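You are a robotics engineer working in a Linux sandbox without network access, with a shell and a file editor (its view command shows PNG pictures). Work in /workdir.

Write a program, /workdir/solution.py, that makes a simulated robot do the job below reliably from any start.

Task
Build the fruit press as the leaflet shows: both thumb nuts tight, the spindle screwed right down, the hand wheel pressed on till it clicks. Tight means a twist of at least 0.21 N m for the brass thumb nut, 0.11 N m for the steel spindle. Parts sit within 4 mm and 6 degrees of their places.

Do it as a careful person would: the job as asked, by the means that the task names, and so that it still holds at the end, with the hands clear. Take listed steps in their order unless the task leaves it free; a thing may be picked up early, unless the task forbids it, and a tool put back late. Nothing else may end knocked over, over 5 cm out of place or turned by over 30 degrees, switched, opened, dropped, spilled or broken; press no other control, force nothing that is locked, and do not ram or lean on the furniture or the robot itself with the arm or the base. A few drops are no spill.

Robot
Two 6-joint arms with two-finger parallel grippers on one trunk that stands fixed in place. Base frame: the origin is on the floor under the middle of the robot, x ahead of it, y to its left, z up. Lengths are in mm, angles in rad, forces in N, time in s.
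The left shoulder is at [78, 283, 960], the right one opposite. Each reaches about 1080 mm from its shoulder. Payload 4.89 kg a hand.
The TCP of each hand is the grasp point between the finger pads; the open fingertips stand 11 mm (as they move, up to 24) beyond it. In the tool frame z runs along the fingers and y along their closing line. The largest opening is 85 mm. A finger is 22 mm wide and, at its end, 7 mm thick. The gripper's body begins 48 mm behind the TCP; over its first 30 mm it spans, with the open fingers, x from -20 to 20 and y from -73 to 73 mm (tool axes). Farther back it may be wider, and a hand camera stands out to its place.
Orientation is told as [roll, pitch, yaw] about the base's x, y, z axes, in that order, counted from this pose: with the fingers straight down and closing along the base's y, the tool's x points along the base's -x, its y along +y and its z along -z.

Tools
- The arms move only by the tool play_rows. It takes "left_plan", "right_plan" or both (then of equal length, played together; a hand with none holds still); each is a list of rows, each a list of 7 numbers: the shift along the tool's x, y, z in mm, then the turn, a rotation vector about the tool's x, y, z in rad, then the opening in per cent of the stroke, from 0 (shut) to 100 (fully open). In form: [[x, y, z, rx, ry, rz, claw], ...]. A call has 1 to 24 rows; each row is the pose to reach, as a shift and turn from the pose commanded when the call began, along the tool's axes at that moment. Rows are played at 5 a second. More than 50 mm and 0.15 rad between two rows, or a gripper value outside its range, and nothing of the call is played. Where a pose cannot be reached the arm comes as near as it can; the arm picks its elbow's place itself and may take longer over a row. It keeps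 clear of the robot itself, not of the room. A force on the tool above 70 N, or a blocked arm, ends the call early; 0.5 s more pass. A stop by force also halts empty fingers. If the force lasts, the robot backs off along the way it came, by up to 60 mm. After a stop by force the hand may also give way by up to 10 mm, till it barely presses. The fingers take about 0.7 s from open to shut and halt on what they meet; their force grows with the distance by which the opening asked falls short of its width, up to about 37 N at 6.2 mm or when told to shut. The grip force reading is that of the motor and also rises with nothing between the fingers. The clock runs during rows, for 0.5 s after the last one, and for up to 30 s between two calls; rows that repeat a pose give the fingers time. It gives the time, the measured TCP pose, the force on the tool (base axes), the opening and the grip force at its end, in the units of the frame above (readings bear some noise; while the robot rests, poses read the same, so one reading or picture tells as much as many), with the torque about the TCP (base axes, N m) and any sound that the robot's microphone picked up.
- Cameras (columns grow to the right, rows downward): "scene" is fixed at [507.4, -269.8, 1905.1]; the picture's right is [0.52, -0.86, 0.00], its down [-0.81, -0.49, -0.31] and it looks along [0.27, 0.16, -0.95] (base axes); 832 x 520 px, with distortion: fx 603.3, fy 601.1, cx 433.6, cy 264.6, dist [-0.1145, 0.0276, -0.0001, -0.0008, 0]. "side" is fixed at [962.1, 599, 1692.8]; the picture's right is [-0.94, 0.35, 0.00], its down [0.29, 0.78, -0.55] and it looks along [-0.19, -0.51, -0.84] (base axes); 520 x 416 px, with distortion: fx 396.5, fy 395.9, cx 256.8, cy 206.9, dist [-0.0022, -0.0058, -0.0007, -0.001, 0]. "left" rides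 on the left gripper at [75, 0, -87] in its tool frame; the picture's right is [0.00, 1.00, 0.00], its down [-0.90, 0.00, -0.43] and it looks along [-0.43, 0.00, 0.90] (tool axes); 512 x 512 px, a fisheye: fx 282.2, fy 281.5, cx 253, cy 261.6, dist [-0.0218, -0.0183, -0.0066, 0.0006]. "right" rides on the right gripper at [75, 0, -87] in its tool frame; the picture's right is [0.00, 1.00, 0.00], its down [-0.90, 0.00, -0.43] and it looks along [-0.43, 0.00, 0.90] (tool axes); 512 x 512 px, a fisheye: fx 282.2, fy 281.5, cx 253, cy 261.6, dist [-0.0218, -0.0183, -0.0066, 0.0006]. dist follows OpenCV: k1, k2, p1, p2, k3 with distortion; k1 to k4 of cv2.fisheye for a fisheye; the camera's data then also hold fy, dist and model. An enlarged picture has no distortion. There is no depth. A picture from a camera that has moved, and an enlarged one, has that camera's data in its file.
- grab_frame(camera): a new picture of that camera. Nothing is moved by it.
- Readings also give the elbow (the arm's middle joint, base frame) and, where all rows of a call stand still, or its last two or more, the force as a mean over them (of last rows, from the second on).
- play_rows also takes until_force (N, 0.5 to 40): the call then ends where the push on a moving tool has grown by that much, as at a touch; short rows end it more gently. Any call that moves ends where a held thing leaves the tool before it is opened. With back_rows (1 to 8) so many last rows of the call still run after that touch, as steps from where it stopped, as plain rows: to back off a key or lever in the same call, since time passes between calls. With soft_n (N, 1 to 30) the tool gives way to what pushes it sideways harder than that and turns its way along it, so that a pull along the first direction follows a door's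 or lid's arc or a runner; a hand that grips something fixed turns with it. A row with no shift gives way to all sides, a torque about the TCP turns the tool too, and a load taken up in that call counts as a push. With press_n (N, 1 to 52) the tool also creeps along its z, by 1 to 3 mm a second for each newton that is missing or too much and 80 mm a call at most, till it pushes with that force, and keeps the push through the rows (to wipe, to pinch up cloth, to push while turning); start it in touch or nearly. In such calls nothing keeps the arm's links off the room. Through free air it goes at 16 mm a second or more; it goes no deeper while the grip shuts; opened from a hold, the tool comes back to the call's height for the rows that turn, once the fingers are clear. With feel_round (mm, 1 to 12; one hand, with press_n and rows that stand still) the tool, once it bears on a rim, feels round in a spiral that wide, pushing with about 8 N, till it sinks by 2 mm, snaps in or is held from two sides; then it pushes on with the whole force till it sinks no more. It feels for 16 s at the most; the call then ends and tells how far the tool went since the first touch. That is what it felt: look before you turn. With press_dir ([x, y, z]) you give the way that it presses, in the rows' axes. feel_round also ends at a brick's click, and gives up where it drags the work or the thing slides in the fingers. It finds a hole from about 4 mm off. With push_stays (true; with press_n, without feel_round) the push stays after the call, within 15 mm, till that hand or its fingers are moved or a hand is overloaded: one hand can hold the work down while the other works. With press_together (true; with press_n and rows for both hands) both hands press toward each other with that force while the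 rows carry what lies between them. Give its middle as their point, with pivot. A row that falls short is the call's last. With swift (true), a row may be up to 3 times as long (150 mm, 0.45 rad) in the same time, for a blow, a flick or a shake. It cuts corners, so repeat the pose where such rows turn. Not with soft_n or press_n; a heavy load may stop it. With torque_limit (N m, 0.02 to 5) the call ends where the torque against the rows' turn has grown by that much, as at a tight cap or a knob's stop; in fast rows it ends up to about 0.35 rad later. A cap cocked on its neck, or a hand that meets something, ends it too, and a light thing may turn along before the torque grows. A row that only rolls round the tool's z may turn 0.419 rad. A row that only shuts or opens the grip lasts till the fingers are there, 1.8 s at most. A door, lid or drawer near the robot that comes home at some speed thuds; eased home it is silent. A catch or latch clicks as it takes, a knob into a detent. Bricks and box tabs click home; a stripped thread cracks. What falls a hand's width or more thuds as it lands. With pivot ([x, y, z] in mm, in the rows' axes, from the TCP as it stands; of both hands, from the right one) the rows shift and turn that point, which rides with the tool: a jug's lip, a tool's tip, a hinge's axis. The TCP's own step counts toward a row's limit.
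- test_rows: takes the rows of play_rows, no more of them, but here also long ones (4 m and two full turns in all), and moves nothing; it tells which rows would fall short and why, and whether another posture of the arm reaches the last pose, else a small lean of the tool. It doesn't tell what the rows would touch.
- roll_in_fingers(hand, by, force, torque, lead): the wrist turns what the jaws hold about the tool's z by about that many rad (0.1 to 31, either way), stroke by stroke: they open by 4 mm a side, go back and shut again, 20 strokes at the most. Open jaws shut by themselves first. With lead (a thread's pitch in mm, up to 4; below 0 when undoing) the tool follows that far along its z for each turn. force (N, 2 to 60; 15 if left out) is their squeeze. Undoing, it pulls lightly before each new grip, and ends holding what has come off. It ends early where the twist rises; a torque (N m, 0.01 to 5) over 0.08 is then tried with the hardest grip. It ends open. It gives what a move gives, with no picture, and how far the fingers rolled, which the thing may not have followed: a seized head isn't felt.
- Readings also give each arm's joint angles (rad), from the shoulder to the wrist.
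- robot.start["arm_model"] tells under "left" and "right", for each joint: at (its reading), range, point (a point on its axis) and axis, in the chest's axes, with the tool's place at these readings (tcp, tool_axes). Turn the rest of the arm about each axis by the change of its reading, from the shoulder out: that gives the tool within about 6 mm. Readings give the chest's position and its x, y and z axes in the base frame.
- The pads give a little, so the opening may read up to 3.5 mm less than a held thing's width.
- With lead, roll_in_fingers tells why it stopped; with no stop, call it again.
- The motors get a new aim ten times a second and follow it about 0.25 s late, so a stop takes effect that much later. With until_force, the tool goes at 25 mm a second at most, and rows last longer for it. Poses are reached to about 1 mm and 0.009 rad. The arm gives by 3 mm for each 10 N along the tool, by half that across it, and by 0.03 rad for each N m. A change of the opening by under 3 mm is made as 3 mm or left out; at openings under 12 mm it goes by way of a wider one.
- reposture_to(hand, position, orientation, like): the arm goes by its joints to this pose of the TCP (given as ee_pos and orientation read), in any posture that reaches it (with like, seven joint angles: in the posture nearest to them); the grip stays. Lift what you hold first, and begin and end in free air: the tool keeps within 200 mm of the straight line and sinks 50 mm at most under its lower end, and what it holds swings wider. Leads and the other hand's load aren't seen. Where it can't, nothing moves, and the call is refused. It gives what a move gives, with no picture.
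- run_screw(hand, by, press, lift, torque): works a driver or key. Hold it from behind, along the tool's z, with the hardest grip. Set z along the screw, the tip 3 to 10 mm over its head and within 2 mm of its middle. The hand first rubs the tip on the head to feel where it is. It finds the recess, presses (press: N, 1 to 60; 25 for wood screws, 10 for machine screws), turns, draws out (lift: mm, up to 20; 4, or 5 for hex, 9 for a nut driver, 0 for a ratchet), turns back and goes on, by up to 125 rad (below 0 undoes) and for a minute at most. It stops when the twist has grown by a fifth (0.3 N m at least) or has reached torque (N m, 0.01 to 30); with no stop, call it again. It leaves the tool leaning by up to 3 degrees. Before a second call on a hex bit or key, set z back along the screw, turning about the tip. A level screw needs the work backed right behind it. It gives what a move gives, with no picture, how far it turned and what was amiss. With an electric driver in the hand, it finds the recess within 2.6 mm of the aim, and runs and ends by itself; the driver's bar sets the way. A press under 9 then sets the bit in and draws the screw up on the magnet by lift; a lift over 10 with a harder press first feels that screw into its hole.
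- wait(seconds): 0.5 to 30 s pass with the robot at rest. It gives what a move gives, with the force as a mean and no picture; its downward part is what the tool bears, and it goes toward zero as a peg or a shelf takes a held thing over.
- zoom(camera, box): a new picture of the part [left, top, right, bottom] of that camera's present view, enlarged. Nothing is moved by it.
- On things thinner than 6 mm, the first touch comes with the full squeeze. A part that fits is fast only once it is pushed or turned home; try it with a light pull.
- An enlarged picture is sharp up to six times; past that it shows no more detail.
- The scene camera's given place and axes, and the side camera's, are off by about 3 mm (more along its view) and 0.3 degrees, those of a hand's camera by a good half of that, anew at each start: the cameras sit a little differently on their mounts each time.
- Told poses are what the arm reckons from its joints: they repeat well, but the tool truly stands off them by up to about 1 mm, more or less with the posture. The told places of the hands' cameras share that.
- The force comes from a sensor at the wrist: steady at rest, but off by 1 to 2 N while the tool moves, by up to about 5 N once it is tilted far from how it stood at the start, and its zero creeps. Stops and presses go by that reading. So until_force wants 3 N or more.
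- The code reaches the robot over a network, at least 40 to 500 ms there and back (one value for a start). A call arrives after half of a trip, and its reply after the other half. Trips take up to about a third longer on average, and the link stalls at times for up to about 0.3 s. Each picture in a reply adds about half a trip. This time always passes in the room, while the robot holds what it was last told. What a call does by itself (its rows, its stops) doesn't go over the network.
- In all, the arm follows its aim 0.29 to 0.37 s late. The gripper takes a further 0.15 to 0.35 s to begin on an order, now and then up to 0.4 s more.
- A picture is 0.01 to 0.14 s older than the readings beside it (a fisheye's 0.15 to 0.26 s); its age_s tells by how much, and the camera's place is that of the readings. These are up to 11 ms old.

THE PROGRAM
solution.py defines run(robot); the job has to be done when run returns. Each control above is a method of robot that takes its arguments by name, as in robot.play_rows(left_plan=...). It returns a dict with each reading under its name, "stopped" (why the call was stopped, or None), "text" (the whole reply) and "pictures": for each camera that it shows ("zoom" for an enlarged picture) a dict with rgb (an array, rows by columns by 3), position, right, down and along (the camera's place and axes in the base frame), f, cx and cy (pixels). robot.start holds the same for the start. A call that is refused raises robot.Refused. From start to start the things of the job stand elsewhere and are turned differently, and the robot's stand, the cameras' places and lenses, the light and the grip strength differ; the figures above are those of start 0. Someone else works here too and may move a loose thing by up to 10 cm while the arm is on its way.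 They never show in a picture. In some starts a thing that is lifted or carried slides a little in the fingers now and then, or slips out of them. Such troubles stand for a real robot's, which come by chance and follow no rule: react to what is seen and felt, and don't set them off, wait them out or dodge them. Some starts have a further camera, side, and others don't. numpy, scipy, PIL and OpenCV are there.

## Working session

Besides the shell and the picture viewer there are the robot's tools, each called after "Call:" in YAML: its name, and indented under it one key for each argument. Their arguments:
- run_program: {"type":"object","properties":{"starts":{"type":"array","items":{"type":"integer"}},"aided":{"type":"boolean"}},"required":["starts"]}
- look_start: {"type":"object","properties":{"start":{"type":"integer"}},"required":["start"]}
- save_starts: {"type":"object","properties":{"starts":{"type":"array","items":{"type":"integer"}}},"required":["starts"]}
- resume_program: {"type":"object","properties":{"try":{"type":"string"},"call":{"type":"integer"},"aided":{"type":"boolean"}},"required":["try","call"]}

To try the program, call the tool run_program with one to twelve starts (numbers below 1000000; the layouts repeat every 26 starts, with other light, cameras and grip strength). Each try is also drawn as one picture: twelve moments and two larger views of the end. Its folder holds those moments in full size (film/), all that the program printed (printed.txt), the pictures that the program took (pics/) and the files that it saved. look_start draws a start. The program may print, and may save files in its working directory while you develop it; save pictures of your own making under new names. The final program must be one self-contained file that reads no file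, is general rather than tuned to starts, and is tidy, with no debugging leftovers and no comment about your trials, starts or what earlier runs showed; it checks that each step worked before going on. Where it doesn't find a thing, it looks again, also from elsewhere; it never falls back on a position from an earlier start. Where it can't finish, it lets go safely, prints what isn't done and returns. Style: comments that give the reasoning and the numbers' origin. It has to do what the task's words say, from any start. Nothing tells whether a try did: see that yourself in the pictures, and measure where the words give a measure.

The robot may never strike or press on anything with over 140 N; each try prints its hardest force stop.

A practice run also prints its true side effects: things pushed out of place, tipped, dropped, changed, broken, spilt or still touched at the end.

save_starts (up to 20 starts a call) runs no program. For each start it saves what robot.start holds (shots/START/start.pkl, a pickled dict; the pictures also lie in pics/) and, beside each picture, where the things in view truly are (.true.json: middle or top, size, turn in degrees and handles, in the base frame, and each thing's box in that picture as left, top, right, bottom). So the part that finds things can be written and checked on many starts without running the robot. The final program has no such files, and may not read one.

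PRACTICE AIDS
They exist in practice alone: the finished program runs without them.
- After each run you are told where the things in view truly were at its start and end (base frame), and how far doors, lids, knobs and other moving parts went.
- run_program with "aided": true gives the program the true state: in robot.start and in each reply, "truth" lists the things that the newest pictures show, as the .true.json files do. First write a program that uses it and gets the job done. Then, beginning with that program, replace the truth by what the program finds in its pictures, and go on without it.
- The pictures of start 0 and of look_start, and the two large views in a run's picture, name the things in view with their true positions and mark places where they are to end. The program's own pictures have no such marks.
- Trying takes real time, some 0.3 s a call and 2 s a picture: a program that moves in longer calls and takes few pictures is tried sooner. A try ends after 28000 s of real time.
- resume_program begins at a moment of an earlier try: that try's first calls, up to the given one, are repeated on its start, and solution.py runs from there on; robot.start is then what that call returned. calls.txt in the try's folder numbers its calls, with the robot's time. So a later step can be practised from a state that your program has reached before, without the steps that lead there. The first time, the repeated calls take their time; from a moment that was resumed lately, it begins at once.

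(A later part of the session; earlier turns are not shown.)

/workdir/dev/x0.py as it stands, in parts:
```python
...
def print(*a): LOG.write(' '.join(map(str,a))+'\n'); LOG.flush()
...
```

Call:
run_program:
  starts: [20,21,22,23,24,25,182,185,187,188,189,190]

```text
start 20: the program ran to its end; ended at 1184 s after 347 calls; force stops 0; side effects: none; picture: runs/030_start20/film.png
truly, at the start (base frame, mm): green press pan middle [785.0, -148.0, 839.0], turned -86.0 degrees; slotted basket ring middle [859.0, -383.0, 748.0], turned -89.0 degrees; oak stave middle [727.0, 142.0, 795.0], turned -13.0 degrees; oak stave middle [718.0, 101.0, 795.0], turned -13.0 degrees; oak stave middle [708.0, 60.0, 795.0], turned -13.0 degrees; oak stave middle [699.0, 19.0, 795.0], turned -13.0 degrees; oak stave middle [838.0, 141.0, 795.0], turned 15.0 degrees; oak stave middle [849.0, 100.0, 795.0], turned 15.0 degrees; oak stave middle [860.0, 60.0, 795.0], turned 15.0 degrees; oak stave middle [871.0, 19.0, 795.0], turned 15.0 degrees; steel top hoop middle [849.0, -566.0, 747.0], turned 115.0 degrees; press plate middle [718.0, -343.0, 792.0], turned -98.0 degrees; green cross bar middle [865.0, 234.0, 750.0], turned -163.0 degrees; brass thumb nut middle [616.0, -400.0, 747.0], turned 111.0 degrees; brass thumb nut middle [627.0, -253.0, 747.0], turned 138.0 degrees; steel spindle middle [701.0, -444.0, 779.0], turned -74.0 degrees
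truly, at the end (base frame, mm): green press pan middle [785.0, -148.0, 839.0], turned -86.0 degrees; slotted basket ring middle [797.0, -147.0, 784.0], turned 4.0 degrees; oak stave middle [793.0, -97.0, 826.0], turned 5.0 degrees; oak stave middle [759.0, -115.0, 826.0], turned 49.0 degrees; oak stave middle [747.0, -151.0, 826.0], turned 94.0 degrees; oak stave middle [765.0, -185.0, 826.0], turned -41.0 degrees; oak stave middle [829.0, -109.0, 826.0], turned -41.0 degrees; oak stave middle [847.0, -143.0, 826.0], turned -86.0 degrees; oak stave middle [835.0, -179.0, 826.0], turned 49.0 degrees; oak stave middle [801.0, -196.0, 826.0], turned 4.0 degrees; steel top hoop middle [796.0, -147.0, 870.0], turned 180.0 degrees; press plate middle [796.0, -147.0, 834.0], turned -97.0 degrees; green cross bar middle [797.0, -148.0, 915.0], turned 94.0 degrees; brass thumb nut middle [791.0, -62.0, 930.0], turned 119.0 degrees; brass thumb nut middle [802.0, -232.0, 930.0], turned 113.0 degrees; steel spindle middle [797.0, -148.0, 921.0], turned -35.0 degrees

start 21: the program ran to its end; ended at 1218 s after 364 calls; force stops 0; side effects: none; picture: runs/030_start21/film.png
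truly, at the start (base frame, mm): green press pan middle [775.0, -153.0, 839.0], turned -90.0 degrees; slotted basket ring middle [897.0, -392.0, 748.0], turned -80.0 degrees; oak stave middle [755.0, 127.0, 795.0], turned -5.0 degrees; oak stave middle [751.0, 85.0, 795.0], turned -5.0 degrees; oak stave middle [748.0, 43.0, 795.0], turned -5.0 degrees; oak stave middle [744.0, 1.0, 795.0], turned -5.0 degrees; oak stave middle [896.0, 118.0, 795.0], turned -19.0 degrees; oak stave middle [882.0, 78.0, 795.0], turned -19.0 degrees; oak stave middle [869.0, 38.0, 795.0], turned -19.0 degrees; oak stave middle [855.0, -2.0, 795.0], turned -19.0 degrees; steel top hoop middle [871.0, -611.0, 747.0], turned -67.0 degrees; press plate middle [707.0, -340.0, 792.0], turned -94.0 degrees; green cross bar middle [768.0, 203.0, 750.0], turned 8.0 degrees; brass thumb nut middle [608.0, -362.0, 747.0], turned -166.0 degrees; brass thumb nut middle [620.0, -308.0, 747.0], turned -1.0 degrees; steel spindle middle [795.0, -474.0, 753.0], turned 172.0 degrees
truly, at the end (base frame, mm): green press pan middle [775.0, -153.0, 839.0], turned -90.0 degrees; slotted basket ring middle [786.0, -154.0, 784.0], turned 0.0 degrees; oak stave middle [786.0, -104.0, 826.0], turned 0.0 degrees; oak stave middle [750.0, -118.0, 826.0], turned 45.0 degrees; oak stave middle [736.0, -153.0, 826.0], turned 90.0 degrees; oak stave middle [751.0, -189.0, 826.0], turned -45.0 degrees; oak stave middle [821.0, -118.0, 826.0], turned -45.0 degrees; oak stave middle [787.0, -204.0, 826.0], turned 180.0 degrees; oak stave middle [822.0, -189.0, 826.0], turned -135.0 degrees; oak stave middle [836.0, -153.0, 826.0], turned -90.0 degrees; steel top hoop middle [786.0, -154.0, 870.0], turned -6.0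 degrees; press plate middle [786.0, -155.0, 834.0], turned -79.0 degrees; green cross bar middle [786.0, -152.0, 915.0], turned 90.0 degrees; brass thumb nut middle [786.0, -68.0, 930.0], turned 179.0 degrees; brass thumb nut middle [785.0, -238.0, 930.0], turned -29.0 degrees; steel spindle middle [786.0, -152.0, 921.0], turned -48.0 degrees

start 22: the program ran to its end; ended at 1598 s after 485 calls; force stops 0; side effects: none; picture: runs/030_start22/film.png
truly, at the start (base frame, mm): green press pan middle [820.0, -110.0, 839.0], turned -85.0 degrees; slotted basket ring middle [851.0, -311.0, 748.0], turned -88.0 degrees; oak stave middle [774.0, 188.0, 795.0], turned 0.0 degrees; oak stave middle [774.0, 146.0, 795.0], turned 0.0 degrees; oak stave middle [774.0, 104.0, 795.0], turned 0.0 degrees; oak stave middle [774.0, 62.0, 795.0], turned 0.0 degrees; oak stave middle [947.0, 207.0, 795.0], turned -22.0 degrees; oak stave middle [932.0, 168.0, 795.0], turned -22.0 degrees; oak stave middle [917.0, 129.0, 795.0], turned -22.0 degrees; oak stave middle [901.0, 90.0, 795.0], turned -22.0 degrees; steel top hoop middle [816.0, -558.0, 747.0], turned 4.0 degrees; press plate middle [705.0, -290.0, 792.0], turned -87.0 degrees; green cross bar middle [682.0, 216.0, 750.0], turned 84.0 degrees; brass thumb nut middle [652.0, -396.0, 747.0], turned 18.0 degrees; brass thumb nut middle [647.0, -89.0, 747.0], turned -123.0 degrees; steel spindle middle [801.0, -457.0, 753.0], turned -75.0 degrees
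truly, at the end (base frame, mm): green press pan middle [821.0, -110.0, 839.0], turned -85.0 degrees; slotted basket ring middle [832.0, -109.0, 784.0], turned -176.0 degrees; oak stave middle [870.0, -143.0, 826.0], turned 49.0 degrees; oak stave middle [882.0, -106.0, 826.0], turned 94.0 degrees; oak stave middle [794.0, -77.0, 826.0], turned 49.0 degrees; oak stave middle [799.0, -147.0, 826.0], turned -41.0 degrees; oak stave middle [836.0, -159.0, 826.0], turned 4.0 degrees; oak stave middle [865.0, -72.0, 826.0], turned -41.0 degrees; oak stave middle [829.0, -59.0, 826.0], turned 4.0 degrees; oak stave middle [782.0, -113.0, 826.0], turned -86.0 degrees; steel top hoop middle [832.0, -110.0, 870.0], turned 68.0 degrees; press plate middle [831.0, -110.0, 834.0], turned 45.0 degrees; green cross bar middle [832.0, -110.0, 915.0], turned 95.0 degrees; brass thumb nut middle [839.0, -194.0, 930.0], turned 14.0 degrees; brass thumb nut middle [825.0, -25.0, 930.0], turned -144.0 degrees; steel spindle middle [832.0, -110.0, 921.0], turned -169.0 degrees
Taking stock: the fingers shut to 0 mm on the ring.
Taking stock: the right arm was stopped on its way: stopped in row 7 (right hand): the held thing left the tool; the commanded pose is now the measured one.
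Taking stock: the right arm was stopped on its way: stopped in row 5 (right hand): the held thing left the tool; the commanded pose is now the measured one.
Taking stock: the right arm was stopped on its way: stopped in row 4 (right hand): the held thing left the tool; the commanded pose is now the measured one.

start 23: the program ran to its end; ended at 1398 s after 471 calls; force stops 0; side effects: none; picture: runs/030_start23/film.png
truly, at the start (base frame, mm): green press pan middle [784.0, 68.0, 839.0], turned -91.0 degrees; slotted basket ring middle [841.0, -133.0, 748.0], turned -70.0 degrees; oak stave middle [748.0, 342.0, 795.0], turned -5.0 degrees; oak stave middle [744.0, 300.0, 795.0], turned -5.0 degrees; oak stave middle [741.0, 258.0, 795.0], turned -5.0 degrees; oak stave middle [737.0, 216.0, 795.0], turned -5.0 degrees; oak stave middle [911.0, 348.0, 795.0], turned -23.0 degrees; oak stave middle [895.0, 309.0, 795.0], turned -23.0 degrees; oak stave middle [878.0, 271.0, 795.0], turned -23.0 degrees; oak stave middle [862.0, 232.0, 795.0], turned -23.0 degrees; steel top hoop middle [862.0, -401.0, 747.0], turned -38.0 degrees; press plate middle [703.0, -97.0, 792.0], turned -88.0 degrees; green cross bar middle [826.0, 449.0, 750.0], turned 172.0 degrees; brass thumb nut middle [655.0, -245.0, 747.0], turned -73.0 degrees; brass thumb nut middle [718.0, -179.0, 747.0], turned 12.0 degrees; steel spindle middle [723.0, -254.0, 779.0], turned -86.0 degrees
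truly, at the end (base frame, mm): green press pan middle [683.0, 69.0, 839.0], turned -91.0 degrees; slotted basket ring middle [694.0, 69.0, 784.0], turned -3.0 degrees; oak stave middle [657.0, 35.0, 826.0], turned -48.0 degrees; oak stave middle [697.0, 119.0, 826.0], turned -3.0 degrees; oak stave middle [661.0, 106.0, 826.0], turned 42.0 degrees; oak stave middle [644.0, 71.0, 826.0], turned -93.0 degrees; oak stave middle [691.0, 19.0, 826.0], turned 177.0 degrees; oak stave middle [728.0, 32.0, 826.0], turned 42.0 degrees; oak stave middle [744.0, 66.0, 826.0], turned -93.0 degrees; oak stave middle [731.0, 102.0, 826.0], turned -48.0 degrees; steel top hoop middle [693.0, 69.0, 870.0], turned 5.0 degrees; press plate middle [695.0, 69.0, 834.0], turned -76.0 degrees; green cross bar middle [693.0, 69.0, 915.0], turned 89.0 degrees; brass thumb nut middle [695.0, 154.0, 930.0], turned -101.0 degrees; brass thumb nut middle [693.0, -16.0, 930.0], turned -31.0 degrees; steel spindle middle [693.0, 69.0, 921.0], turned -55.0 degrees
Taking stock: the stave stops 13 mm short of its place.

start 24: the program ran to its end; ended at 1475 s after 400 calls; force stops 0; side effects: none; picture: runs/030_start24/film.png
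truly, at the start (base frame, mm): green press pan middle [839.0, 2.0, 839.0], turned -84.0 degrees; slotted basket ring middle [903.0, -213.0, 748.0], turned 102.0 degrees; oak stave middle [805.0, 319.0, 795.0], turned 4.0 degrees; oak stave middle [808.0, 277.0, 795.0], turned 4.0 degrees; oak stave middle [811.0, 235.0, 795.0], turned 4.0 degrees; oak stave middle [814.0, 193.0, 795.0], turned 4.0 degrees; oak stave middle [934.0, 321.0, 795.0], turned -9.0 degrees; oak stave middle [928.0, 280.0, 795.0], turned -9.0 degrees; oak stave middle [921.0, 238.0, 795.0], turned -9.0 degrees; oak stave middle [915.0, 197.0, 795.0], turned -9.0 degrees; steel top hoop middle [882.0, -404.0, 747.0], turned -76.0 degrees; press plate middle [765.0, -180.0, 792.0], turned -90.0 degrees; green cross bar middle [702.0, 318.0, 750.0], turned -114.0 degrees; brass thumb nut middle [671.0, -159.0, 747.0], turned -81.0 degrees; brass thumb nut middle [678.0, 7.0, 747.0], turned -163.0 degrees; steel spindle middle [674.0, -306.0, 753.0], turned 172.0 degrees
truly, at the end (base frame, mm): green press pan middle [757.0, 2.0, 839.0], turned -83.0 degrees; slotted basket ring middle [768.0, 3.0, 784.0], turned -171.0 degrees; oak stave middle [738.0, -37.0, 826.0], turned -37.0 degrees; oak stave middle [719.0, -5.0, 826.0], turned -81.0 degrees; oak stave middle [728.0, 33.0, 826.0], turned 54.0 degrees; oak stave middle [760.0, 52.0, 826.0], turned 9.0 degrees; oak stave middle [775.0, -47.0, 826.0], turned -171.0 degrees; oak stave middle [808.0, -26.0, 826.0], turned 54.0 degrees; oak stave middle [817.0, 11.0, 826.0], turned -82.0 degrees; oak stave middle [798.0, 43.0, 826.0], turned -36.0 degrees; steel top hoop middle [768.0, 2.0, 870.0], turned -7.0 degrees; press plate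 middle [768.0, 2.0, 834.0], turned -81.0 degrees; green cross bar middle [767.0, 4.0, 915.0], turned 97.0 degrees; brass thumb nut middle [757.0, 88.0, 930.0], turned -97.0 degrees; brass thumb nut middle [779.0, -81.0, 930.0], turned -133.0 degrees; steel spindle middle [767.0, 4.0, 921.0], turned -141.0 degrees

start 25: the program ran to its end; ended at 1358 s after 408 calls; force stops 0; side effects: none; picture: runs/030_start25/film.png
truly, at the start (base frame, mm): green press pan middle [840.0, 10.0, 839.0], turned -93.0 degrees; slotted basket ring middle [907.0, -198.0, 748.0], turned -54.0 degrees; oak stave middle [783.0, 298.0, 795.0], turned 10.0 degrees; oak stave middle [791.0, 257.0, 795.0], turned 10.0 degrees; oak stave middle [798.0, 216.0, 795.0], turned 10.0 degrees; oak stave middle [806.0, 174.0, 795.0], turned 10.0 degrees; oak stave middle [942.0, 323.0, 795.0], turned 4.0 degrees; oak stave middle [945.0, 281.0, 795.0], turned 4.0 degrees; oak stave middle [948.0, 239.0, 795.0], turned 4.0 degrees; oak stave middle [951.0, 197.0, 795.0], turned 4.0 degrees; steel top hoop middle [902.0, -398.0, 747.0], turned 170.0 degrees; press plate middle [723.0, -169.0, 792.0], turned -110.0 degrees; green cross bar middle [696.0, 274.0, 750.0], turned -77.0 degrees; brass thumb nut middle [683.0, -261.0, 747.0], turned 46.0 degrees; brass thumb nut middle [686.0, 12.0, 747.0], turned -73.0 degrees; steel spindle middle [780.0, -271.0, 751.0], turned -2.0 degrees
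truly, at the end (base frame, mm): green press pan middle [741.0, 11.0, 839.0], turned -92.0 degrees; slotted basket ring middle [753.0, 10.0, 784.0], turned -1.0 degrees; oak stave middle [717.0, -24.0, 826.0], turned -46.0 degrees; oak stave middle [703.0, 11.0, 826.0], turned -91.0 degrees; oak stave middle [754.0, 61.0, 826.0], turned -1.0 degrees; oak stave middle [719.0, 47.0, 826.0], turned 43.0 degrees; oak stave middle [789.0, 44.0, 826.0], turned -46.0 degrees; oak stave middle [803.0, 9.0, 826.0], turned -91.0 degrees; oak stave middle [788.0, -26.0, 826.0], turned -136.0 degrees; oak stave middle [752.0, -40.0, 826.0], turned -1.0 degrees; steel top hoop middle [752.0, 10.0, 870.0], turned -146.0 degrees; press plate middle [752.0, 10.0, 834.0], turned -96.0 degrees; green cross bar middle [752.0, 9.0, 915.0], turned -92.0 degrees; brass thumb nut middle [749.0, -74.0, 930.0], turned 33.0 degrees; brass thumb nut middle [756.0, 95.0, 930.0], turned -100.0 degrees; steel spindle middle [752.0, 9.0, 921.0], turned -136.0 degrees
Taking stock: no hand could get round the spindle.

start 182: the program ran to its end; ended at 1215 s after 364 calls; force stops 0; side effects: none; picture: runs/030_start182/film.png
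truly, at the start (base frame, mm): green press pan middle [779.0, -44.0, 839.0], turned -86.0 degrees; slotted basket ring middle [850.0, -259.0, 748.0], turned -68.0 degrees; oak stave middle [735.0, 236.0, 795.0], turned 4.0 degrees; oak stave middle [738.0, 194.0, 795.0], turned 4.0 degrees; oak stave middle [741.0, 152.0, 795.0], turned 4.0 degrees; oak stave middle [744.0, 110.0, 795.0], turned 4.0 degrees; oak stave middle [845.0, 238.0, 795.0], turned 0.0 degrees; oak stave middle [845.0, 196.0, 795.0], turned 0.0 degrees; oak stave middle [845.0, 154.0, 795.0], turned 0.0 degrees; oak stave middle [845.0, 112.0, 795.0], turned 0.0 degrees; steel top hoop middle [877.0, -456.0, 747.0], turned -59.0 degrees; press plate middle [703.0, -236.0, 792.0], turned -84.0 degrees; green cross bar middle [845.0, 354.0, 750.0], turned 39.0 degrees; brass thumb nut middle [647.0, -330.0, 747.0], turned -144.0 degrees; brass thumb nut middle [609.0, -187.0, 747.0], turned -73.0 degrees; steel spindle middle [723.0, -355.0, 779.0], turned -86.0 degrees
truly, at the end (base frame, mm): green press pan middle [779.0, -44.0, 839.0], turned -86.0 degrees; slotted basket ring middle [790.0, -43.0, 784.0], turned 5.0 degrees; oak stave middle [757.0, -81.0, 826.0], turned -40.0 degrees; oak stave middle [740.0, -47.0, 826.0], turned -85.0 degrees; oak stave middle [785.0, 7.0, 826.0], turned 6.0 degrees; oak stave middle [828.0, -74.0, 826.0], turned 51.0 degrees; oak stave middle [794.0, -92.0, 826.0], turned -175.0 degrees; oak stave middle [839.0, -39.0, 826.0], turned -85.0 degrees; oak stave middle [822.0, -5.0, 826.0], turned -40.0 degrees; oak stave middle [751.0, -10.0, 826.0], turned 50.0 degrees; steel top hoop middle [789.0, -43.0, 870.0], turned -85.0 degrees; press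 plate middle [790.0, -43.0, 834.0], turned 45.0 degrees; green cross bar middle [790.0, -44.0, 915.0], turned 94.0 degrees; brass thumb nut middle [796.0, -128.0, 930.0], turned -149.0 degrees; brass thumb nut middle [784.0, 42.0, 930.0], turned -72.0 degrees; steel spindle middle [790.0, -44.0, 921.0], turned -51.0 degrees
Taking stock: the plate does not show where it should be.

start 185: the program ran to its end; ended at 1363 s after 395 calls; force stops 0; side effects: none; picture: runs/030_start185/film.png
truly, at the start (base frame, mm): green press pan middle [784.0, -10.0, 839.0], turned -90.0 degrees; slotted basket ring middle [845.0, -259.0, 748.0], turned -96.0 degrees; oak stave middle [753.0, 320.0, 795.0], turned 1.0 degrees; oak stave middle [753.0, 278.0, 795.0], turned 1.0 degrees; oak stave middle [754.0, 236.0, 795.0], turned 1.0 degrees; oak stave middle [754.0, 194.0, 795.0], turned 1.0 degrees; oak stave middle [912.0, 301.0, 795.0], turned 15.0 degrees; oak stave middle [923.0, 261.0, 795.0], turned 15.0 degrees; oak stave middle [934.0, 220.0, 795.0], turned 15.0 degrees; oak stave middle [945.0, 180.0, 795.0], turned 15.0 degrees; steel top hoop middle [872.0, -460.0, 747.0], turned -92.0 degrees; press plate middle [624.0, -218.0, 792.0], turned -178.0 degrees; green cross bar middle [647.0, 269.0, 750.0], turned -75.0 degrees; brass thumb nut middle [653.0, -347.0, 747.0], turned -37.0 degrees; brass thumb nut middle [622.0, -147.0, 747.0], turned -91.0 degrees; steel spindle middle [725.0, -178.0, 753.0], turned -111.0 degrees
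truly, at the end (base frame, mm): green press pan middle [784.0, -10.0, 839.0], turned -90.0 degrees; slotted basket ring middle [795.0, -10.0, 784.0], turned 0.0 degrees; oak stave middle [760.0, -45.0, 826.0], turned -45.0 degrees; oak stave middle [746.0, -10.0, 826.0], turned -90.0 degrees; oak stave middle [760.0, 25.0, 826.0], turned 45.0 degrees; oak stave middle [796.0, 40.0, 826.0], turned 0.0 degrees; oak stave middle [831.0, 25.0, 826.0], turned -45.0 degrees; oak stave middle [846.0, -11.0, 826.0], turned -90.0 degrees; oak stave middle [831.0, -45.0, 826.0], turned 45.0 degrees; oak stave middle [795.0, -60.0, 826.0], turned 0.0 degrees; steel top hoop middle [796.0, -10.0, 870.0], turned -30.0 degrees; press plate middle [796.0, -9.0, 834.0], turned -163.0 degrees; green cross bar middle [795.0, -11.0, 915.0], turned -90.0 degrees; brass thumb nut middle [795.0, -95.0, 930.0], turned -51.0 degrees; brass thumb nut middle [795.0, 75.0, 930.0], turned -90.0 degrees; steel spindle middle [795.0, -11.0, 921.0], turned -160.0 degrees
Taking stock: the left arm was stopped on its way: stopped in row 4 (left hand): the held thing left the tool; the commanded pose is now the measured one.
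Taking stock: the nut does not show where it should be.

start 187: the program ran to its end; ended at 1297 s after 396 calls; force stops 0; side effects: none; picture: runs/030_start187/film.png
truly, at the start (base frame, mm): green press pan middle [719.0, -14.0, 839.0], turned 92.0 degrees; slotted basket ring middle [866.0, -223.0, 748.0], turned -108.0 degrees; oak stave middle [771.0, 321.0, 795.0], turned -3.0 degrees; oak stave middle [769.0, 279.0, 795.0], turned -3.0 degrees; oak stave middle [766.0, 237.0, 795.0], turned -3.0 degrees; oak stave middle [764.0, 195.0, 795.0], turned -3.0 degrees; oak stave middle [868.0, 280.0, 795.0], turned 29.0 degrees; oak stave middle [889.0, 244.0, 795.0], turned 29.0 degrees; oak stave middle [909.0, 207.0, 795.0], turned 29.0 degrees; oak stave middle [930.0, 170.0, 795.0], turned 29.0 degrees; steel top hoop middle [860.0, -394.0, 747.0], turned 21.0 degrees; press plate middle [715.0, -180.0, 792.0], turned -90.0 degrees; green cross bar middle [641.0, 211.0, 750.0], turned 74.0 degrees; brass thumb nut middle [730.0, -267.0, 747.0], turned 151.0 degrees; brass thumb nut middle [632.0, -199.0, 747.0], turned -152.0 degrees; steel spindle middle [711.0, -332.0, 779.0], turned -86.0 degrees
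truly, at the end (base frame, mm): green press pan middle [719.0, -14.0, 839.0], turned 92.0 degrees; slotted basket ring middle [708.0, -14.0, 784.0], turned -43.0 degrees; oak stave middle [711.0, -65.0, 826.0], turned 2.0 degrees; oak stave middle [745.0, -48.0, 826.0], turned 47.0 degrees; oak stave middle [758.0, -13.0, 826.0], turned -88.0 degrees; oak stave middle [742.0, 22.0, 826.0], turned -43.0 degrees; oak stave middle [675.0, -51.0, 826.0], turned -43.0 degrees; oak stave middle [659.0, -16.0, 826.0], turned -88.0 degrees; oak stave middle [672.0, 20.0, 826.0], turned 47.0 degrees; oak stave middle [706.0, 36.0, 826.0], turned -178.0 degrees; steel top hoop middle [708.0, -15.0, 870.0], turned 84.0 degrees; press plate middle [709.0, -15.0, 834.0], turned -102.0 degrees; green cross bar middle [708.0, -14.0, 915.0], turned 92.0 degrees; brass thumb nut middle [705.0, 71.0, 930.0], turned 104.0 degrees; brass thumb nut middle [711.0, -99.0, 930.0], turned 49.0 degrees; steel spindle middle [708.0, -14.0, 921.0], turned -66.0 degrees
Taking stock: the right arm was stopped on its way: stopped in row 6 (right hand): the held thing left the tool; the commanded pose is now the measured one.

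start 188: the program ran to its end; ended at 1244 s after 372 calls; force stops 0; side effects: none; picture: runs/030_start188/film.png
truly, at the start (base frame, mm): green press pan middle [796.0, -140.0, 839.0], turned -88.0 degrees; slotted basket ring middle [877.0, -394.0, 748.0], turned -3.0 degrees; oak stave middle [759.0, 147.0, 795.0], turned 2.0 degrees; oak stave middle [761.0, 105.0, 795.0], turned 2.0 degrees; oak stave middle [762.0, 63.0, 795.0], turned 2.0 degrees; oak stave middle [764.0, 21.0, 795.0], turned 2.0 degrees; oak stave middle [873.0, 164.0, 795.0], turned 4.0 degrees; oak stave middle [875.0, 122.0, 795.0], turned 4.0 degrees; oak stave middle [878.0, 80.0, 795.0], turned 4.0 degrees; oak stave middle [881.0, 38.0, 795.0], turned 4.0 degrees; steel top hoop middle [848.0, -590.0, 747.0], turned -171.0 degrees; press plate middle [730.0, -320.0, 792.0], turned -65.0 degrees; green cross bar middle [686.0, 140.0, 750.0], turned 86.0 degrees; brass thumb nut middle [631.0, -413.0, 747.0], turned -102.0 degrees; brass thumb nut middle [638.0, -256.0, 747.0], turned 27.0 degrees; steel spindle middle [779.0, -471.0, 753.0], turned 168.0 degrees
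truly, at the end (base frame, mm): green press pan middle [796.0, -140.0, 839.0], turned -88.0 degrees; slotted basket ring middle [807.0, -139.0, 784.0], turned 93.0 degrees; oak stave middle [773.0, -176.0, 826.0], turned 138.0 degrees; oak stave middle [770.0, -106.0, 826.0], turned 48.0 degrees; oak stave middle [804.0, -89.0, 826.0], turned 3.0 degrees; oak stave middle [844.0, -173.0, 826.0], turned 48.0 degrees; oak stave middle [757.0, -142.0, 826.0], turned -87.0 degrees; oak stave middle [840.0, -102.0, 826.0], turned -42.0 degrees; oak stave middle [857.0, -137.0, 826.0], turned 93.0 degrees; oak stave middle [809.0, -189.0, 826.0], turned -177.0 degrees; steel top hoop middle [806.0, -140.0, 870.0], turned -123.0 degrees; press plate middle [807.0, -141.0, 834.0], turned -48.0 degrees; green cross bar middle [808.0, -140.0, 915.0], turned 92.0 degrees; brass thumb nut middle [804.0, -54.0, 930.0], turned -95.0 degrees; brass thumb nut middle [810.0, -224.0, 930.0], turned 4.0 degrees; steel spindle middle [808.0, -140.0, 921.0], turned -149.0 degrees

start 189: the program ran to its end; ended at 1552 s after 473 calls; force stops 0; side effects: none; picture: runs/030_start189/film.png
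truly, at the start (base frame, mm): green press pan middle [805.0, -99.0, 839.0], turned -99.0 degrees; slotted basket ring middle [869.0, -304.0, 748.0], turned -175.0 degrees; oak stave middle [710.0, 186.0, 795.0], turned -27.0 degrees; oak stave middle [691.0, 148.0, 795.0], turned -27.0 degrees; oak stave middle [673.0, 111.0, 795.0], turned -27.0 degrees; oak stave middle [654.0, 73.0, 795.0], turned -27.0 degrees; oak stave middle [845.0, 188.0, 795.0], turned 0.0 degrees; oak stave middle [845.0, 146.0, 795.0], turned 0.0 degrees; oak stave middle [845.0, 104.0, 795.0], turned 0.0 degrees; oak stave middle [845.0, 62.0, 795.0], turned 0.0 degrees; steel top hoop middle [848.0, -592.0, 747.0], turned 32.0 degrees; press plate middle [724.0, -301.0, 792.0], turned -96.0 degrees; green cross bar middle [868.0, 285.0, 750.0], turned 25.0 degrees; brass thumb nut middle [633.0, -292.0, 747.0], turned 38.0 degrees; brass thumb nut middle [621.0, -218.0, 747.0], turned -178.0 degrees; steel spindle middle [833.0, -448.0, 753.0], turned -19.0 degrees
truly, at the end (base frame, mm): green press pan middle [766.0, -98.0, 839.0], turned -98.0 degrees; slotted basket ring middle [777.0, -99.0, 784.0], turned -96.0 degrees; oak stave middle [816.0, -68.0, 826.0], turned -51.0 degrees; oak stave middle [783.0, -49.0, 826.0], turned -6.0 degrees; oak stave middle [747.0, -60.0, 826.0], turned 39.0 degrees; oak stave middle [728.0, -94.0, 826.0], turned -96.0 degrees; oak stave middle [772.0, -149.0, 826.0], turned -6.0 degrees; oak stave middle [738.0, -130.0, 826.0], turned 128.0 degrees; oak stave middle [809.0, -138.0, 826.0], turned -141.0 degrees; oak stave middle [827.0, -104.0, 826.0], turned -96.0 degrees; steel top hoop middle [777.0, -99.0, 870.0], turned 100.0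 degrees; press plate middle [777.0, -99.0, 834.0], turned -88.0 degrees; green cross bar middle [778.0, -100.0, 915.0], turned -98.0 degrees; brass thumb nut middle [766.0, -183.0, 930.0], turned 20.0 degrees; brass thumb nut middle [789.0, -15.0, 930.0], turned 161.0 degrees; steel spindle middle [778.0, -100.0, 921.0], turned 13.0 degrees
Taking stock: the left arm was stopped on its way: stopped in row 10 (left hand): the held thing left the tool; the commanded pose is now the measured one.
Taking stock: the rack does not show where it should be.
Taking stock: the bar does not show where it should be.

start 190: the program ran to its end; ended at 1368 s after 388 calls; force stops 1, the hardest at 70 N; side effects: none; picture: runs/030_start190/film.png
truly, at the start (base frame, mm): green press pan middle [830.0, -107.0, 839.0], turned -92.0 degrees; slotted basket ring middle [914.0, -329.0, 748.0], turned 81.0 degrees; oak stave middle [804.0, 207.0, 795.0], turned 6.0 degrees; oak stave middle [808.0, 165.0, 795.0], turned 6.0 degrees; oak stave middle [812.0, 123.0, 795.0], turned 6.0 degrees; oak stave middle [816.0, 81.0, 795.0], turned 6.0 degrees; oak stave middle [924.0, 184.0, 795.0], turned 21.0 degrees; oak stave middle [940.0, 145.0, 795.0], turned 21.0 degrees; oak stave middle [955.0, 106.0, 795.0], turned 21.0 degrees; oak stave middle [970.0, 67.0, 795.0], turned 21.0 degrees; steel top hoop middle [936.0, -572.0, 747.0], turned -121.0 degrees; press plate middle [693.0, -275.0, 792.0], turned -87.0 degrees; green cross bar middle [710.0, 191.0, 750.0], turned 81.0 degrees; brass thumb nut middle [673.0, -399.0, 747.0], turned 123.0 degrees; brass thumb nut middle [656.0, -82.0, 747.0], turned 86.0 degrees; steel spindle middle [777.0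, -309.0, 753.0], turned 88.0 degrees
truly, at the end (base frame, mm): green press pan middle [789.0, -135.0, 839.0], turned -90.0 degrees; slotted basket ring middle [800.0, -135.0, 784.0], turned 135.0 degrees; oak stave middle [765.0, -171.0, 826.0], turned -45.0 degrees; oak stave middle [751.0, -135.0, 826.0], turned -90.0 degrees; oak stave middle [836.0, -171.0, 826.0], turned 45.0 degrees; oak stave middle [801.0, -186.0, 826.0], turned 180.0 degrees; oak stave middle [766.0, -100.0, 826.0], turned 45.0 degrees; oak stave middle [836.0, -100.0, 826.0], turned -45.0 degrees; oak stave middle [851.0, -136.0, 826.0], turned -90.0 degrees; oak stave middle [801.0, -86.0, 826.0], turned 0.0 degrees; steel top hoop middle [800.0, -137.0, 870.0], turned -30.0 degrees; press plate middle [801.0, -136.0, 834.0], turned -72.0 degrees; green cross bar middle [800.0, -135.0, 915.0], turned 90.0 degrees; brass thumb nut middle [800.0, -220.0, 930.0], turned 108.0 degrees; brass thumb nut middle [800.0, -50.0, 930.0], turned 114.0 degrees; steel spindle middle [800.0, -135.0, 921.0], turned -169.0 degrees
```

```bash
cd /workdir; ls runs | tail -15; ls runs/030_start190 runs/030_start190/film; cmp solution.py dbg/final_v7.py && echo same
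```

```text
029_start170
029_start171
029_start172
030_start182
030_start185
030_start187
030_start188
030_start189
030_start190
030_start20
030_start21
030_start22
030_start23
030_start24
030_start25
runs/030_start190:
calls.txt
film
film.png
pics
printed.txt
solution.py

runs/030_start190/film:
00_0s.png
01_49s.png
02_92s.png
03_144s.png
04_209s.png
05_288s.png
06_365s.png
07_505s.png
08_758s.png
09_1036s.png
10_1218s.png
11_1368s.png
same
```

```bash
cd /workdir; cat runs/030_start190/printed.txt | head -60; grep -n -i "force" runs/030_start190/calls.txt | head -20; head -5 runs/030_start190/calls.txt | cut -c1-300
```

```text
1 3.0 s play_rows
2 3.2 s zoom
3 3.5 s zoom
4 7.2 s play_rows
5 7.4 s zoom
```

```bash
cd /workdir; wc runs/030_start190/printed.txt runs/030_start190/calls.txt; cat runs/030_start190/calls.txt | awk '{print $1,$2,$4,$5,$6,$7,$8,$9}' | tr '\n' ';' | cut -c1-14000; ls runs/030_start190/pics | wc -l
```

```text
   0    0    0 runs/030_start190/printed.txt
 388 1552 8021 runs/030_start190/calls.txt
 388 1552 8021 total
1 3.0 play_rows     ;2 3.2 zoom     ;3 3.5 zoom     ;4 7.2 play_rows     ;5 7.4 zoom     ;6 7.7 zoom     ;7 8.2 zoom     ;8 8.5 zoom     ;9 8.8 zoom     ;10 9.1 zoom     ;11 21.6 play_rows     ;12 21.8 zoom     ;13 28.4 play_rows     ;14 33.4 play_rows     ;15 35.6 play_rows     ;16 40.1 play_rows     ;17 40.3 zoom     ;18 42.5 play_rows     ;19 45.2 play_rows     ;20 49.4 play_rows     ;21 51.7 play_rows     ;22 54.3 play_rows     ;23 59.3 play_rows     ;24 62.0 play_rows     ;25 66.5 play_rows     ;26 66.7 zoom     ;27 71.1 play_rows     ;28 73.8 play_rows     ;29 74.0 zoom     ;30 76.7 play_rows     ;31 79.0 play_rows     ;32 80.7 play_rows     ;33 82.5 play_rows     ;34 87.2 play_rows     ;35 90.7 play_rows     ;36 90.9 zoom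     ;37 92.3 zoom     ;38 94.0 play_rows     ;39 96.8 play_rows     ;40 98.2 play_rows     ;41 100.0 play_rows     ;42 102.5 play_rows     ;43 102.7 zoom     ;44 110.0 play_rows     ;45 113.4 play_rows     ;46 113.7 zoom     ;47 117.0 play_rows     ;48 119.4 play_rows     ;49 121.0 play_rows     ;50 123.3 play_rows     ;51 128.3 play_rows     ;52 132.2 play_rows     ;53 135.4 play_rows     ;54 135.6 zoom     ;55 143.5 zoom     ;56 145.2 play_rows     ;57 148.5 play_rows     ;58 149.9 play_rows     ;59 151.6 play_rows     ;60 153.8 play_rows     ;61 154.1 zoom     ;62 162.2 play_rows     ;63 162.4 zoom     ;64 165.5 play_rows     ;65 167.8 play_rows     ;66 169.7 play_rows     ;67 171.9 play_rows     ;68 176.7 play_rows     ;69 181.1 play_rows     ;70 181.3 zoom     ;71 183.9 zoom     ;72 185.8 play_rows     ;73 189.0 play_rows     ;74 190.4 play_rows     ;75 192.1 play_rows     ;76 194.5 play_rows     ;77 194.7 zoom     ;78 209.1 play_rows     ;79 210.1 play_rows     ;80 215.0 play_rows     ;81 216.3 play_rows     ;82 216.5 zoom     ;83 219.5 play_rows     ;84 221.8 play_rows     ;85 223.7 play_rows     ;86 225.9 play_rows     ;87 231.1 play_rows     ;88 233.5 play_rows     ;89 236.9 play_rows     ;90 237.1 zoom     ;91 239.8 zoom     ;92 241.5 play_rows     ;93 244.7 play_rows     ;94 246.2 play_rows     ;95 247.8 play_rows     ;96 250.1 play_rows     ;97 250.3 zoom     ;98 259.3 play_rows     ;99 259.4 zoom     ;100 262.4 play_rows     ;101 264.7 play_rows     ;102 266.6 play_rows     ;103 268.8 play_rows     ;104 272.9 play_rows     ;105 277.4 play_rows     ;106 277.6 zoom     ;107 281.1 zoom     ;108 282.7 play_rows     ;109 285.1 play_rows     ;110 286.7 play_rows     ;111 288.4 play_rows     ;112 289.8 play_rows     ;113 290.0 zoom     ;114 293.9 zoom     ;115 295.7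 play_rows     ;116 298.9 play_rows     ;117 300.3 play_rows     ;118 302.0 play_rows     ;119 304.4 play_rows     ;120 304.6 zoom     ;121 312.9 play_rows     ;122 315.1 play_rows     ;123 320.1 play_rows     ;124 320.3 zoom     ;125 323.5 play_rows     ;126 327.0 play_rows     ;127 329.9 play_rows     ;128 332.1 play_rows     ;129 334.4 play_rows     ;130 334.6 zoom     ;131 343.3 play_rows     ;132 349.2 play_rows     ;133 351.3 play_rows     ;134 351.5 zoom     ;135 354.4 play_rows     ;136 356.8 play_rows     ;137 358.4 play_rows     ;138 360.7 play_rows     ;139 365.4 play_rows     ;140 370.4 play_rows     ;141 370.6 zoom     ;142 374.2 zoom     ;143 375.9 play_rows     ;144 379.1 play_rows     ;145 380.5 play_rows     ;146 382.2 play_rows     ;147 384.6 play_rows     ;148 384.8 zoom     ;149 388.8 play_rows     ;150 396.9 play_rows     ;151 397.1 zoom     ;152 400.1 play_rows     ;153 402.5 play_rows     ;154 404.3 play_rows     ;155 406.6 play_rows     ;156 411.5 play_rows     ;157 416.5 play_rows     ;158 416.8 zoom     ;159 420.8 zoom     ;160 422.5 play_rows     ;161 425.7 play_rows     ;162 427.1 play_rows     ;163 428.6 play_rows     ;164 431.1 play_rows     ;165 431.3 zoom     ;166 436.8 play_rows     ;167 437.0 zoom     ;168 440.1 play_rows     ;169 442.5 play_rows     ;170 444.1 play_rows     ;171 446.4 play_rows     ;172 451.4 play_rows     ;173 452.9 play_rows     ;174 457.3 play_rows     ;175 457.5 zoom     ;176 463.1 zoom     ;177 464.9 play_rows     ;178 468.1 play_rows     ;179 469.6 play_rows     ;180 471.2 play_rows     ;181 473.7 play_rows     ;182 473.9 zoom     ;183 479.8 play_rows     ;184 480.0 zoom     ;185 483.0 play_rows     ;186 485.3 play_rows     ;187 487.2 play_rows     ;188 489.5 play_rows     ;189 494.4 play_rows     ;190 498.9 play_rows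     ;191 499.1 zoom     ;192 503.6 zoom     ;193 505.2 play_rows     ;194 508.5 play_rows     ;195 510.0 play_rows     ;196 511.6 play_rows     ;197 513.8 play_rows     ;198 514.0 zoom     ;199 519.8 play_rows     ;200 521.3 play_rows     ;201 525.8 play_rows     ;202 526.0 zoom     ;203 526.4 zoom     ;204 527.3 zoom     ;205 528.1 zoom     ;206 529.2 zoom     ;207 530.5 zoom     ;208 531.4 zoom     ;209 532.4 zoom     ;210 533.1 zoom     ;211 541.3 play_rows     ;212 544.3 play_rows     ;213 544.5 zoom     ;214 547.2 play_rows     ;215 549.6 play_rows     ;216 551.2 play_rows     ;217 553.1 play_rows     ;218 558.9 play_rows     ;219 560.1 play_rows     ;220 564.0 play_rows     ;221 564.2 zoom     ;222 565.9 zoom     ;223 567.6 play_rows     ;224 571.0 play_rows     ;225 572.5 play_rows     ;226 574.1 play_rows     ;227 576.4 play_rows     ;228 576.6 zoom     ;229 579.3 play_rows     ;230 585.3 play_rows     ;231 585.5 zoom     ;232 588.3 play_rows     ;233 590.7 play_rows     ;234 592.3 play_rows     ;235 594.2 play_rows     ;236 598.7 play_rows     ;237 598.9 zoom     ;238 603.7 zoom     ;239 605.4 play_rows     ;240 610.2 play_rows     ;241 615.1 play_rows     ;242 616.9 play_rows     ;243 618.4 play_rows     ;244 620.0 play_rows     ;245 622.5 play_rows     ;246 622.7 zoom     ;247 627.2 play_rows     ;248 630.6 play_rows     ;249 630.8 zoom     ;250 633.5 play_rows     ;251 635.8 play_rows     ;252 637.6 play_rows     ;253 639.4 play_rows     ;254 644.2 play_rows     ;255 644.4 zoom     ;256 645.5 zoom     ;257 648.0 play_rows     ;258 652.9 play_rows     ;259 653.9 play_rows     ;260 655.4 play_rows     ;261 657.0 play_rows     ;262 659.2 play_rows     ;263 659.5 zoom     ;264 664.4 play_rows     ;265 667.7 play_rows     ;266 667.9 zoom     ;267 670.6 play_rows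     ;268 672.9 play_rows     ;269 674.8 play_rows     ;270 676.6 play_rows     ;271 680.3 play_rows     ;272 680.5 zoom     ;273 683.1 zoom     ;274 684.7 play_rows     ;275 689.0 play_rows     ;276 690.4 play_rows     ;277 758.5 roll_in_fingers     ;278 763.3 play_rows     ;279 764.7 play_rows     ;280 765.0 zoom     ;281 766.5 play_rows     ;282 833.1 roll_in_fingers     ;283 838.0 play_rows     ;284 839.4 play_rows     ;285 839.6 zoom     ;286 841.2 play_rows     ;287 857.0 roll_in_fingers     ;288 860.6 play_rows     ;289 860.8 zoom     ;290 862.9 play_rows     ;291 865.1 play_rows     ;292 867.9 play_rows     ;293 871.2 play_rows     ;294 871.4 zoom     ;295 874.1 play_rows     ;296 876.5 play_rows     ;297 878.1 play_rows     ;298 880.0 play_rows     ;299 883.7 play_rows     ;300 883.9 zoom     ;301 886.4 zoom     ;302 888.0 play_rows     ;303 892.3 play_rows     ;304 893.7 play_rows     ;305 960.6 roll_in_fingers     ;306 965.5 play_rows     ;307 966.9 play_rows     ;308 967.1 zoom     ;309 968.8 play_rows     ;310 1035.8 roll_in_fingers     ;311 1040.6 play_rows     ;312 1042.0 play_rows     ;313 1042.3 zoom     ;314 1044.1 play_rows     ;315 1060.2 roll_in_fingers     ;316 1064.1 play_rows     ;317 1064.3 zoom     ;318 1066.1 play_rows     ;319 1068.3 play_rows     ;320 1070.4 play_rows     ;321 1077.9 play_rows     ;322 1078.1 zoom     ;323 1083.0 play_rows     ;324 1085.1 play_rows     ;325 1085.3 zoom     ;326 1088.0 play_rows     ;327 1090.4 play_rows     ;328 1092.0 play_rows     ;329 1093.9 play_rows     ;330 1098.9 play_rows     ;331 1100.8 play_rows     ;332 1104.7 play_rows     ;333 1104.8 zoom     ;334 1107.0 zoom     ;335 1108.7 play_rows     ;336 1113.1 play_rows     ;337 1114.5 play_rows     ;338 1116.2 play_rows     ;339 1118.5 play_rows     ;340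 1118.7 zoom     ;341 1123.0 play_rows     ;342 1125.2 play_rows     ;343 1125.4 zoom     ;344 1128.1 play_rows     ;345 1130.5 play_rows     ;346 1132.2 play_rows     ;347 1134.8 play_rows     ;348 1139.1 play_rows     ;349 1139.3 zoom     ;350 1141.8 zoom     ;351 1143.5 play_rows     ;352 1148.3 play_rows     ;353 1149.3 play_rows     ;354 1150.8 play_rows     ;355 1217.7 roll_in_fingers     ;356 1222.5 play_rows     ;357 1224.0 play_rows     ;358 1224.2 zoom     ;359 1225.8 play_rows     ;360 1292.4 roll_in_fingers     ;361 1297.2 play_rows     ;362 1298.7 play_rows     ;363 1298.9 zoom     ;364 1300.5 play_rows     ;365 1315.3 roll_in_fingers     ;366 1317.0 play_rows     ;367 1317.2 zoom     ;368 1319.2 play_rows     ;369 1321.5 play_rows     ;370 1325.4 play_rows     ;371 1328.4 play_rows     ;372 1328.6 zoom     ;373 1331.3 play_rows     ;374 1333.7 play_rows     ;375 1335.0 play_rows     ;376 1336.8 play_rows     ;377 1341.8 play_rows     ;378 1343.1 play_rows     ;379 1343.3 zoom     ;380 1346.2 zoom     ;381 1347.8 play_rows     ;382 1351.6 play_rows     ;383 1353.1 play_rows     ;384 1356.7 play_rows     ;385 1359.2 play_rows     ;386 1361.6 play_rows     ;387 1363.1 play_rows     ;388 1367.6 play_rows     ;
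204
```

View /workdir/runs/030_start190/film.png

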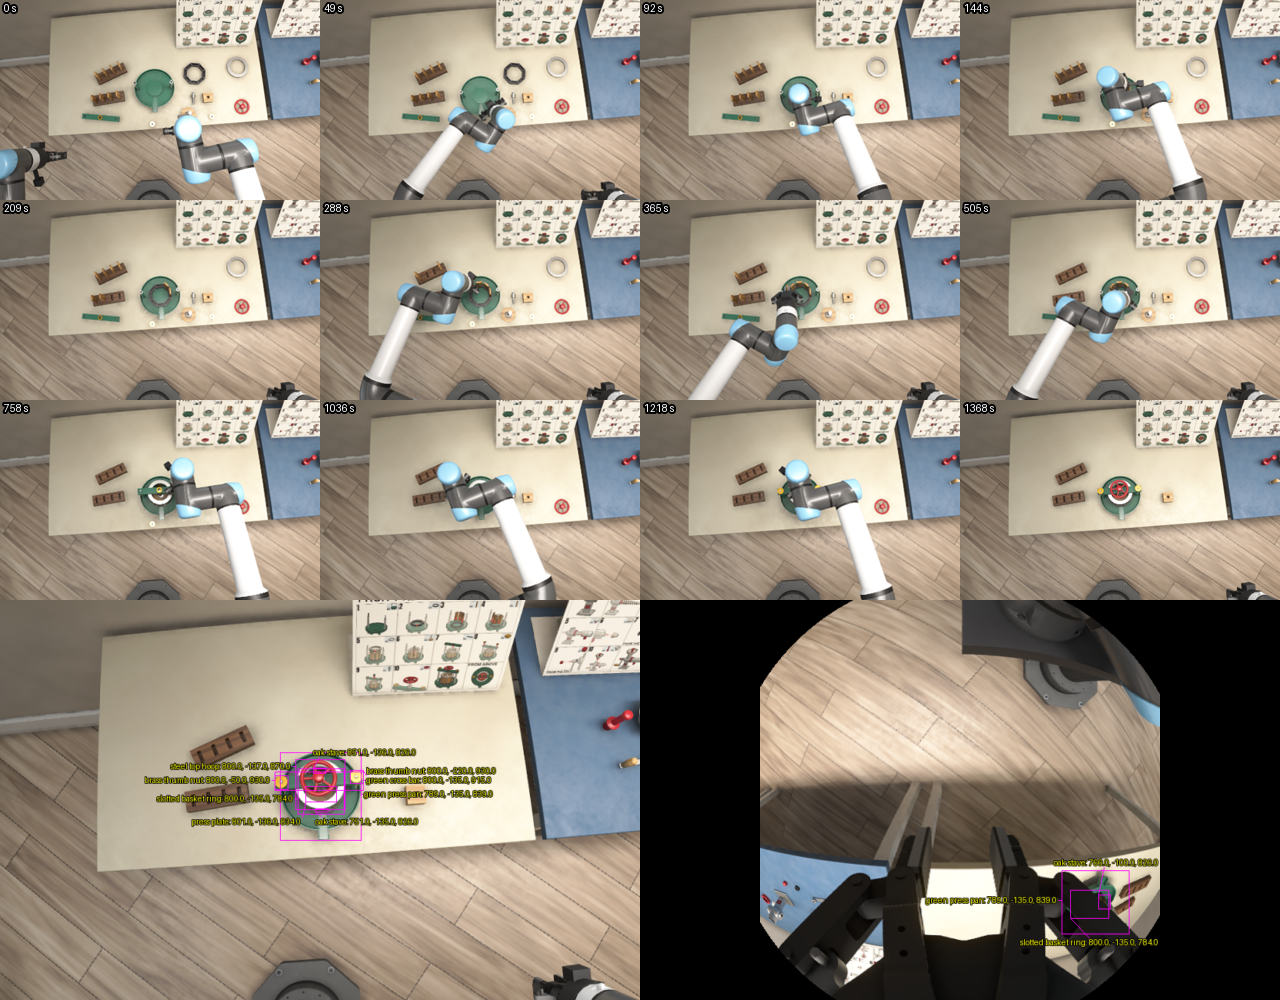

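```bash
cd /workdir; cat > /tmp/mont.py <<'E'
import glob,cv2,numpy as np,os
tiles=[]
for s in [20,21,22,23,24,25,182,185,187,188,189,190]:
    f=sorted(glob.glob(f'runs/030_start{s}/film/*.png'))[-1]
    im=cv2.imread(f); print(s,f,im.shape, os.path.getsize(f'runs/030_start{s}/printed.txt'))
    t=cv2.resize(im,(512,320),interpolation=cv2.INTER_AREA)
    cv2.putText(t,str(s),(5,25),0,0.8,(0,255,255),2)
    tiles.append(t)
cv2.imwrite('dbg/end030.png',np.vstack([np.hstack(tiles[i:i+3]) for i in range(0,12,3)]))
E
python3 /tmp/mont.py; for s in 20 21 22 23 24 25 182 185 187 188 189 190; do echo "== $s"; cat runs/030_start$s/printed.txt; done
```

```text
20 runs/030_start20/film/11_1184s.png (400, 640, 3) 0
21 runs/030_start21/film/11_1218s.png (400, 640, 3) 0
22 runs/030_start22/film/11_1598s.png (400, 640, 3) 523
23 runs/030_start23/film/11_1398s.png (400, 640, 3) 56
24 runs/030_start24/film/11_1475s.png (400, 640, 3) 0
25 runs/030_start25/film/11_1358s.png (400, 640, 3) 51
182 runs/030_start182/film/11_1215s.png (400, 640, 3) 58
185 runs/030_start185/film/11_1363s.png (400, 640, 3) 211
187 runs/030_start187/film/11_1297s.png (400, 640, 3) 157
188 runs/030_start188/film/11_1244s.png (400, 640, 3) 0
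189 runs/030_start189/film/11_1552s.png (400, 640, 3) 269
190 runs/030_start190/film/11_1368s.png (400, 640, 3) 0
== 20
== 21
== 22
Taking stock: the fingers shut to 0 mm on the ring.
Taking stock: the right arm was stopped on its way: stopped in row 7 (right hand): the held thing left the tool; the commanded pose is now the measured one.
Taking stock: the right arm was stopped on its way: stopped in row 5 (right hand): the held thing left the tool; the commanded pose is now the measured one.
Taking stock: the right arm was stopped on its way: stopped in row 4 (right hand): the held thing left the tool; the commanded pose is now the measured one.
== 23
Taking stock: the stave stops 13 mm short of its place.
== 24
== 25
Taking stock: no hand could get round the spindle.
== 182
Taking stock: the plate does not show where it should be.
== 185
Taking stock: the left arm was stopped on its way: stopped in row 4 (left hand): the held thing left the tool; the commanded pose is now the measured one.
Taking stock: the nut does not show where it should be.
== 187
Taking stock: the right arm was stopped on its way: stopped in row 6 (right hand): the held thing left the tool; the commanded pose is now the measured one.
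== 188
== 189
Taking stock: the left arm was stopped on its way: stopped in row 10 (left hand): the held thing left the tool; the commanded pose is now the measured one.
Taking stock: the rack does not show where it should be.
Taking stock: the bar does not show where it should be.
== 190
```

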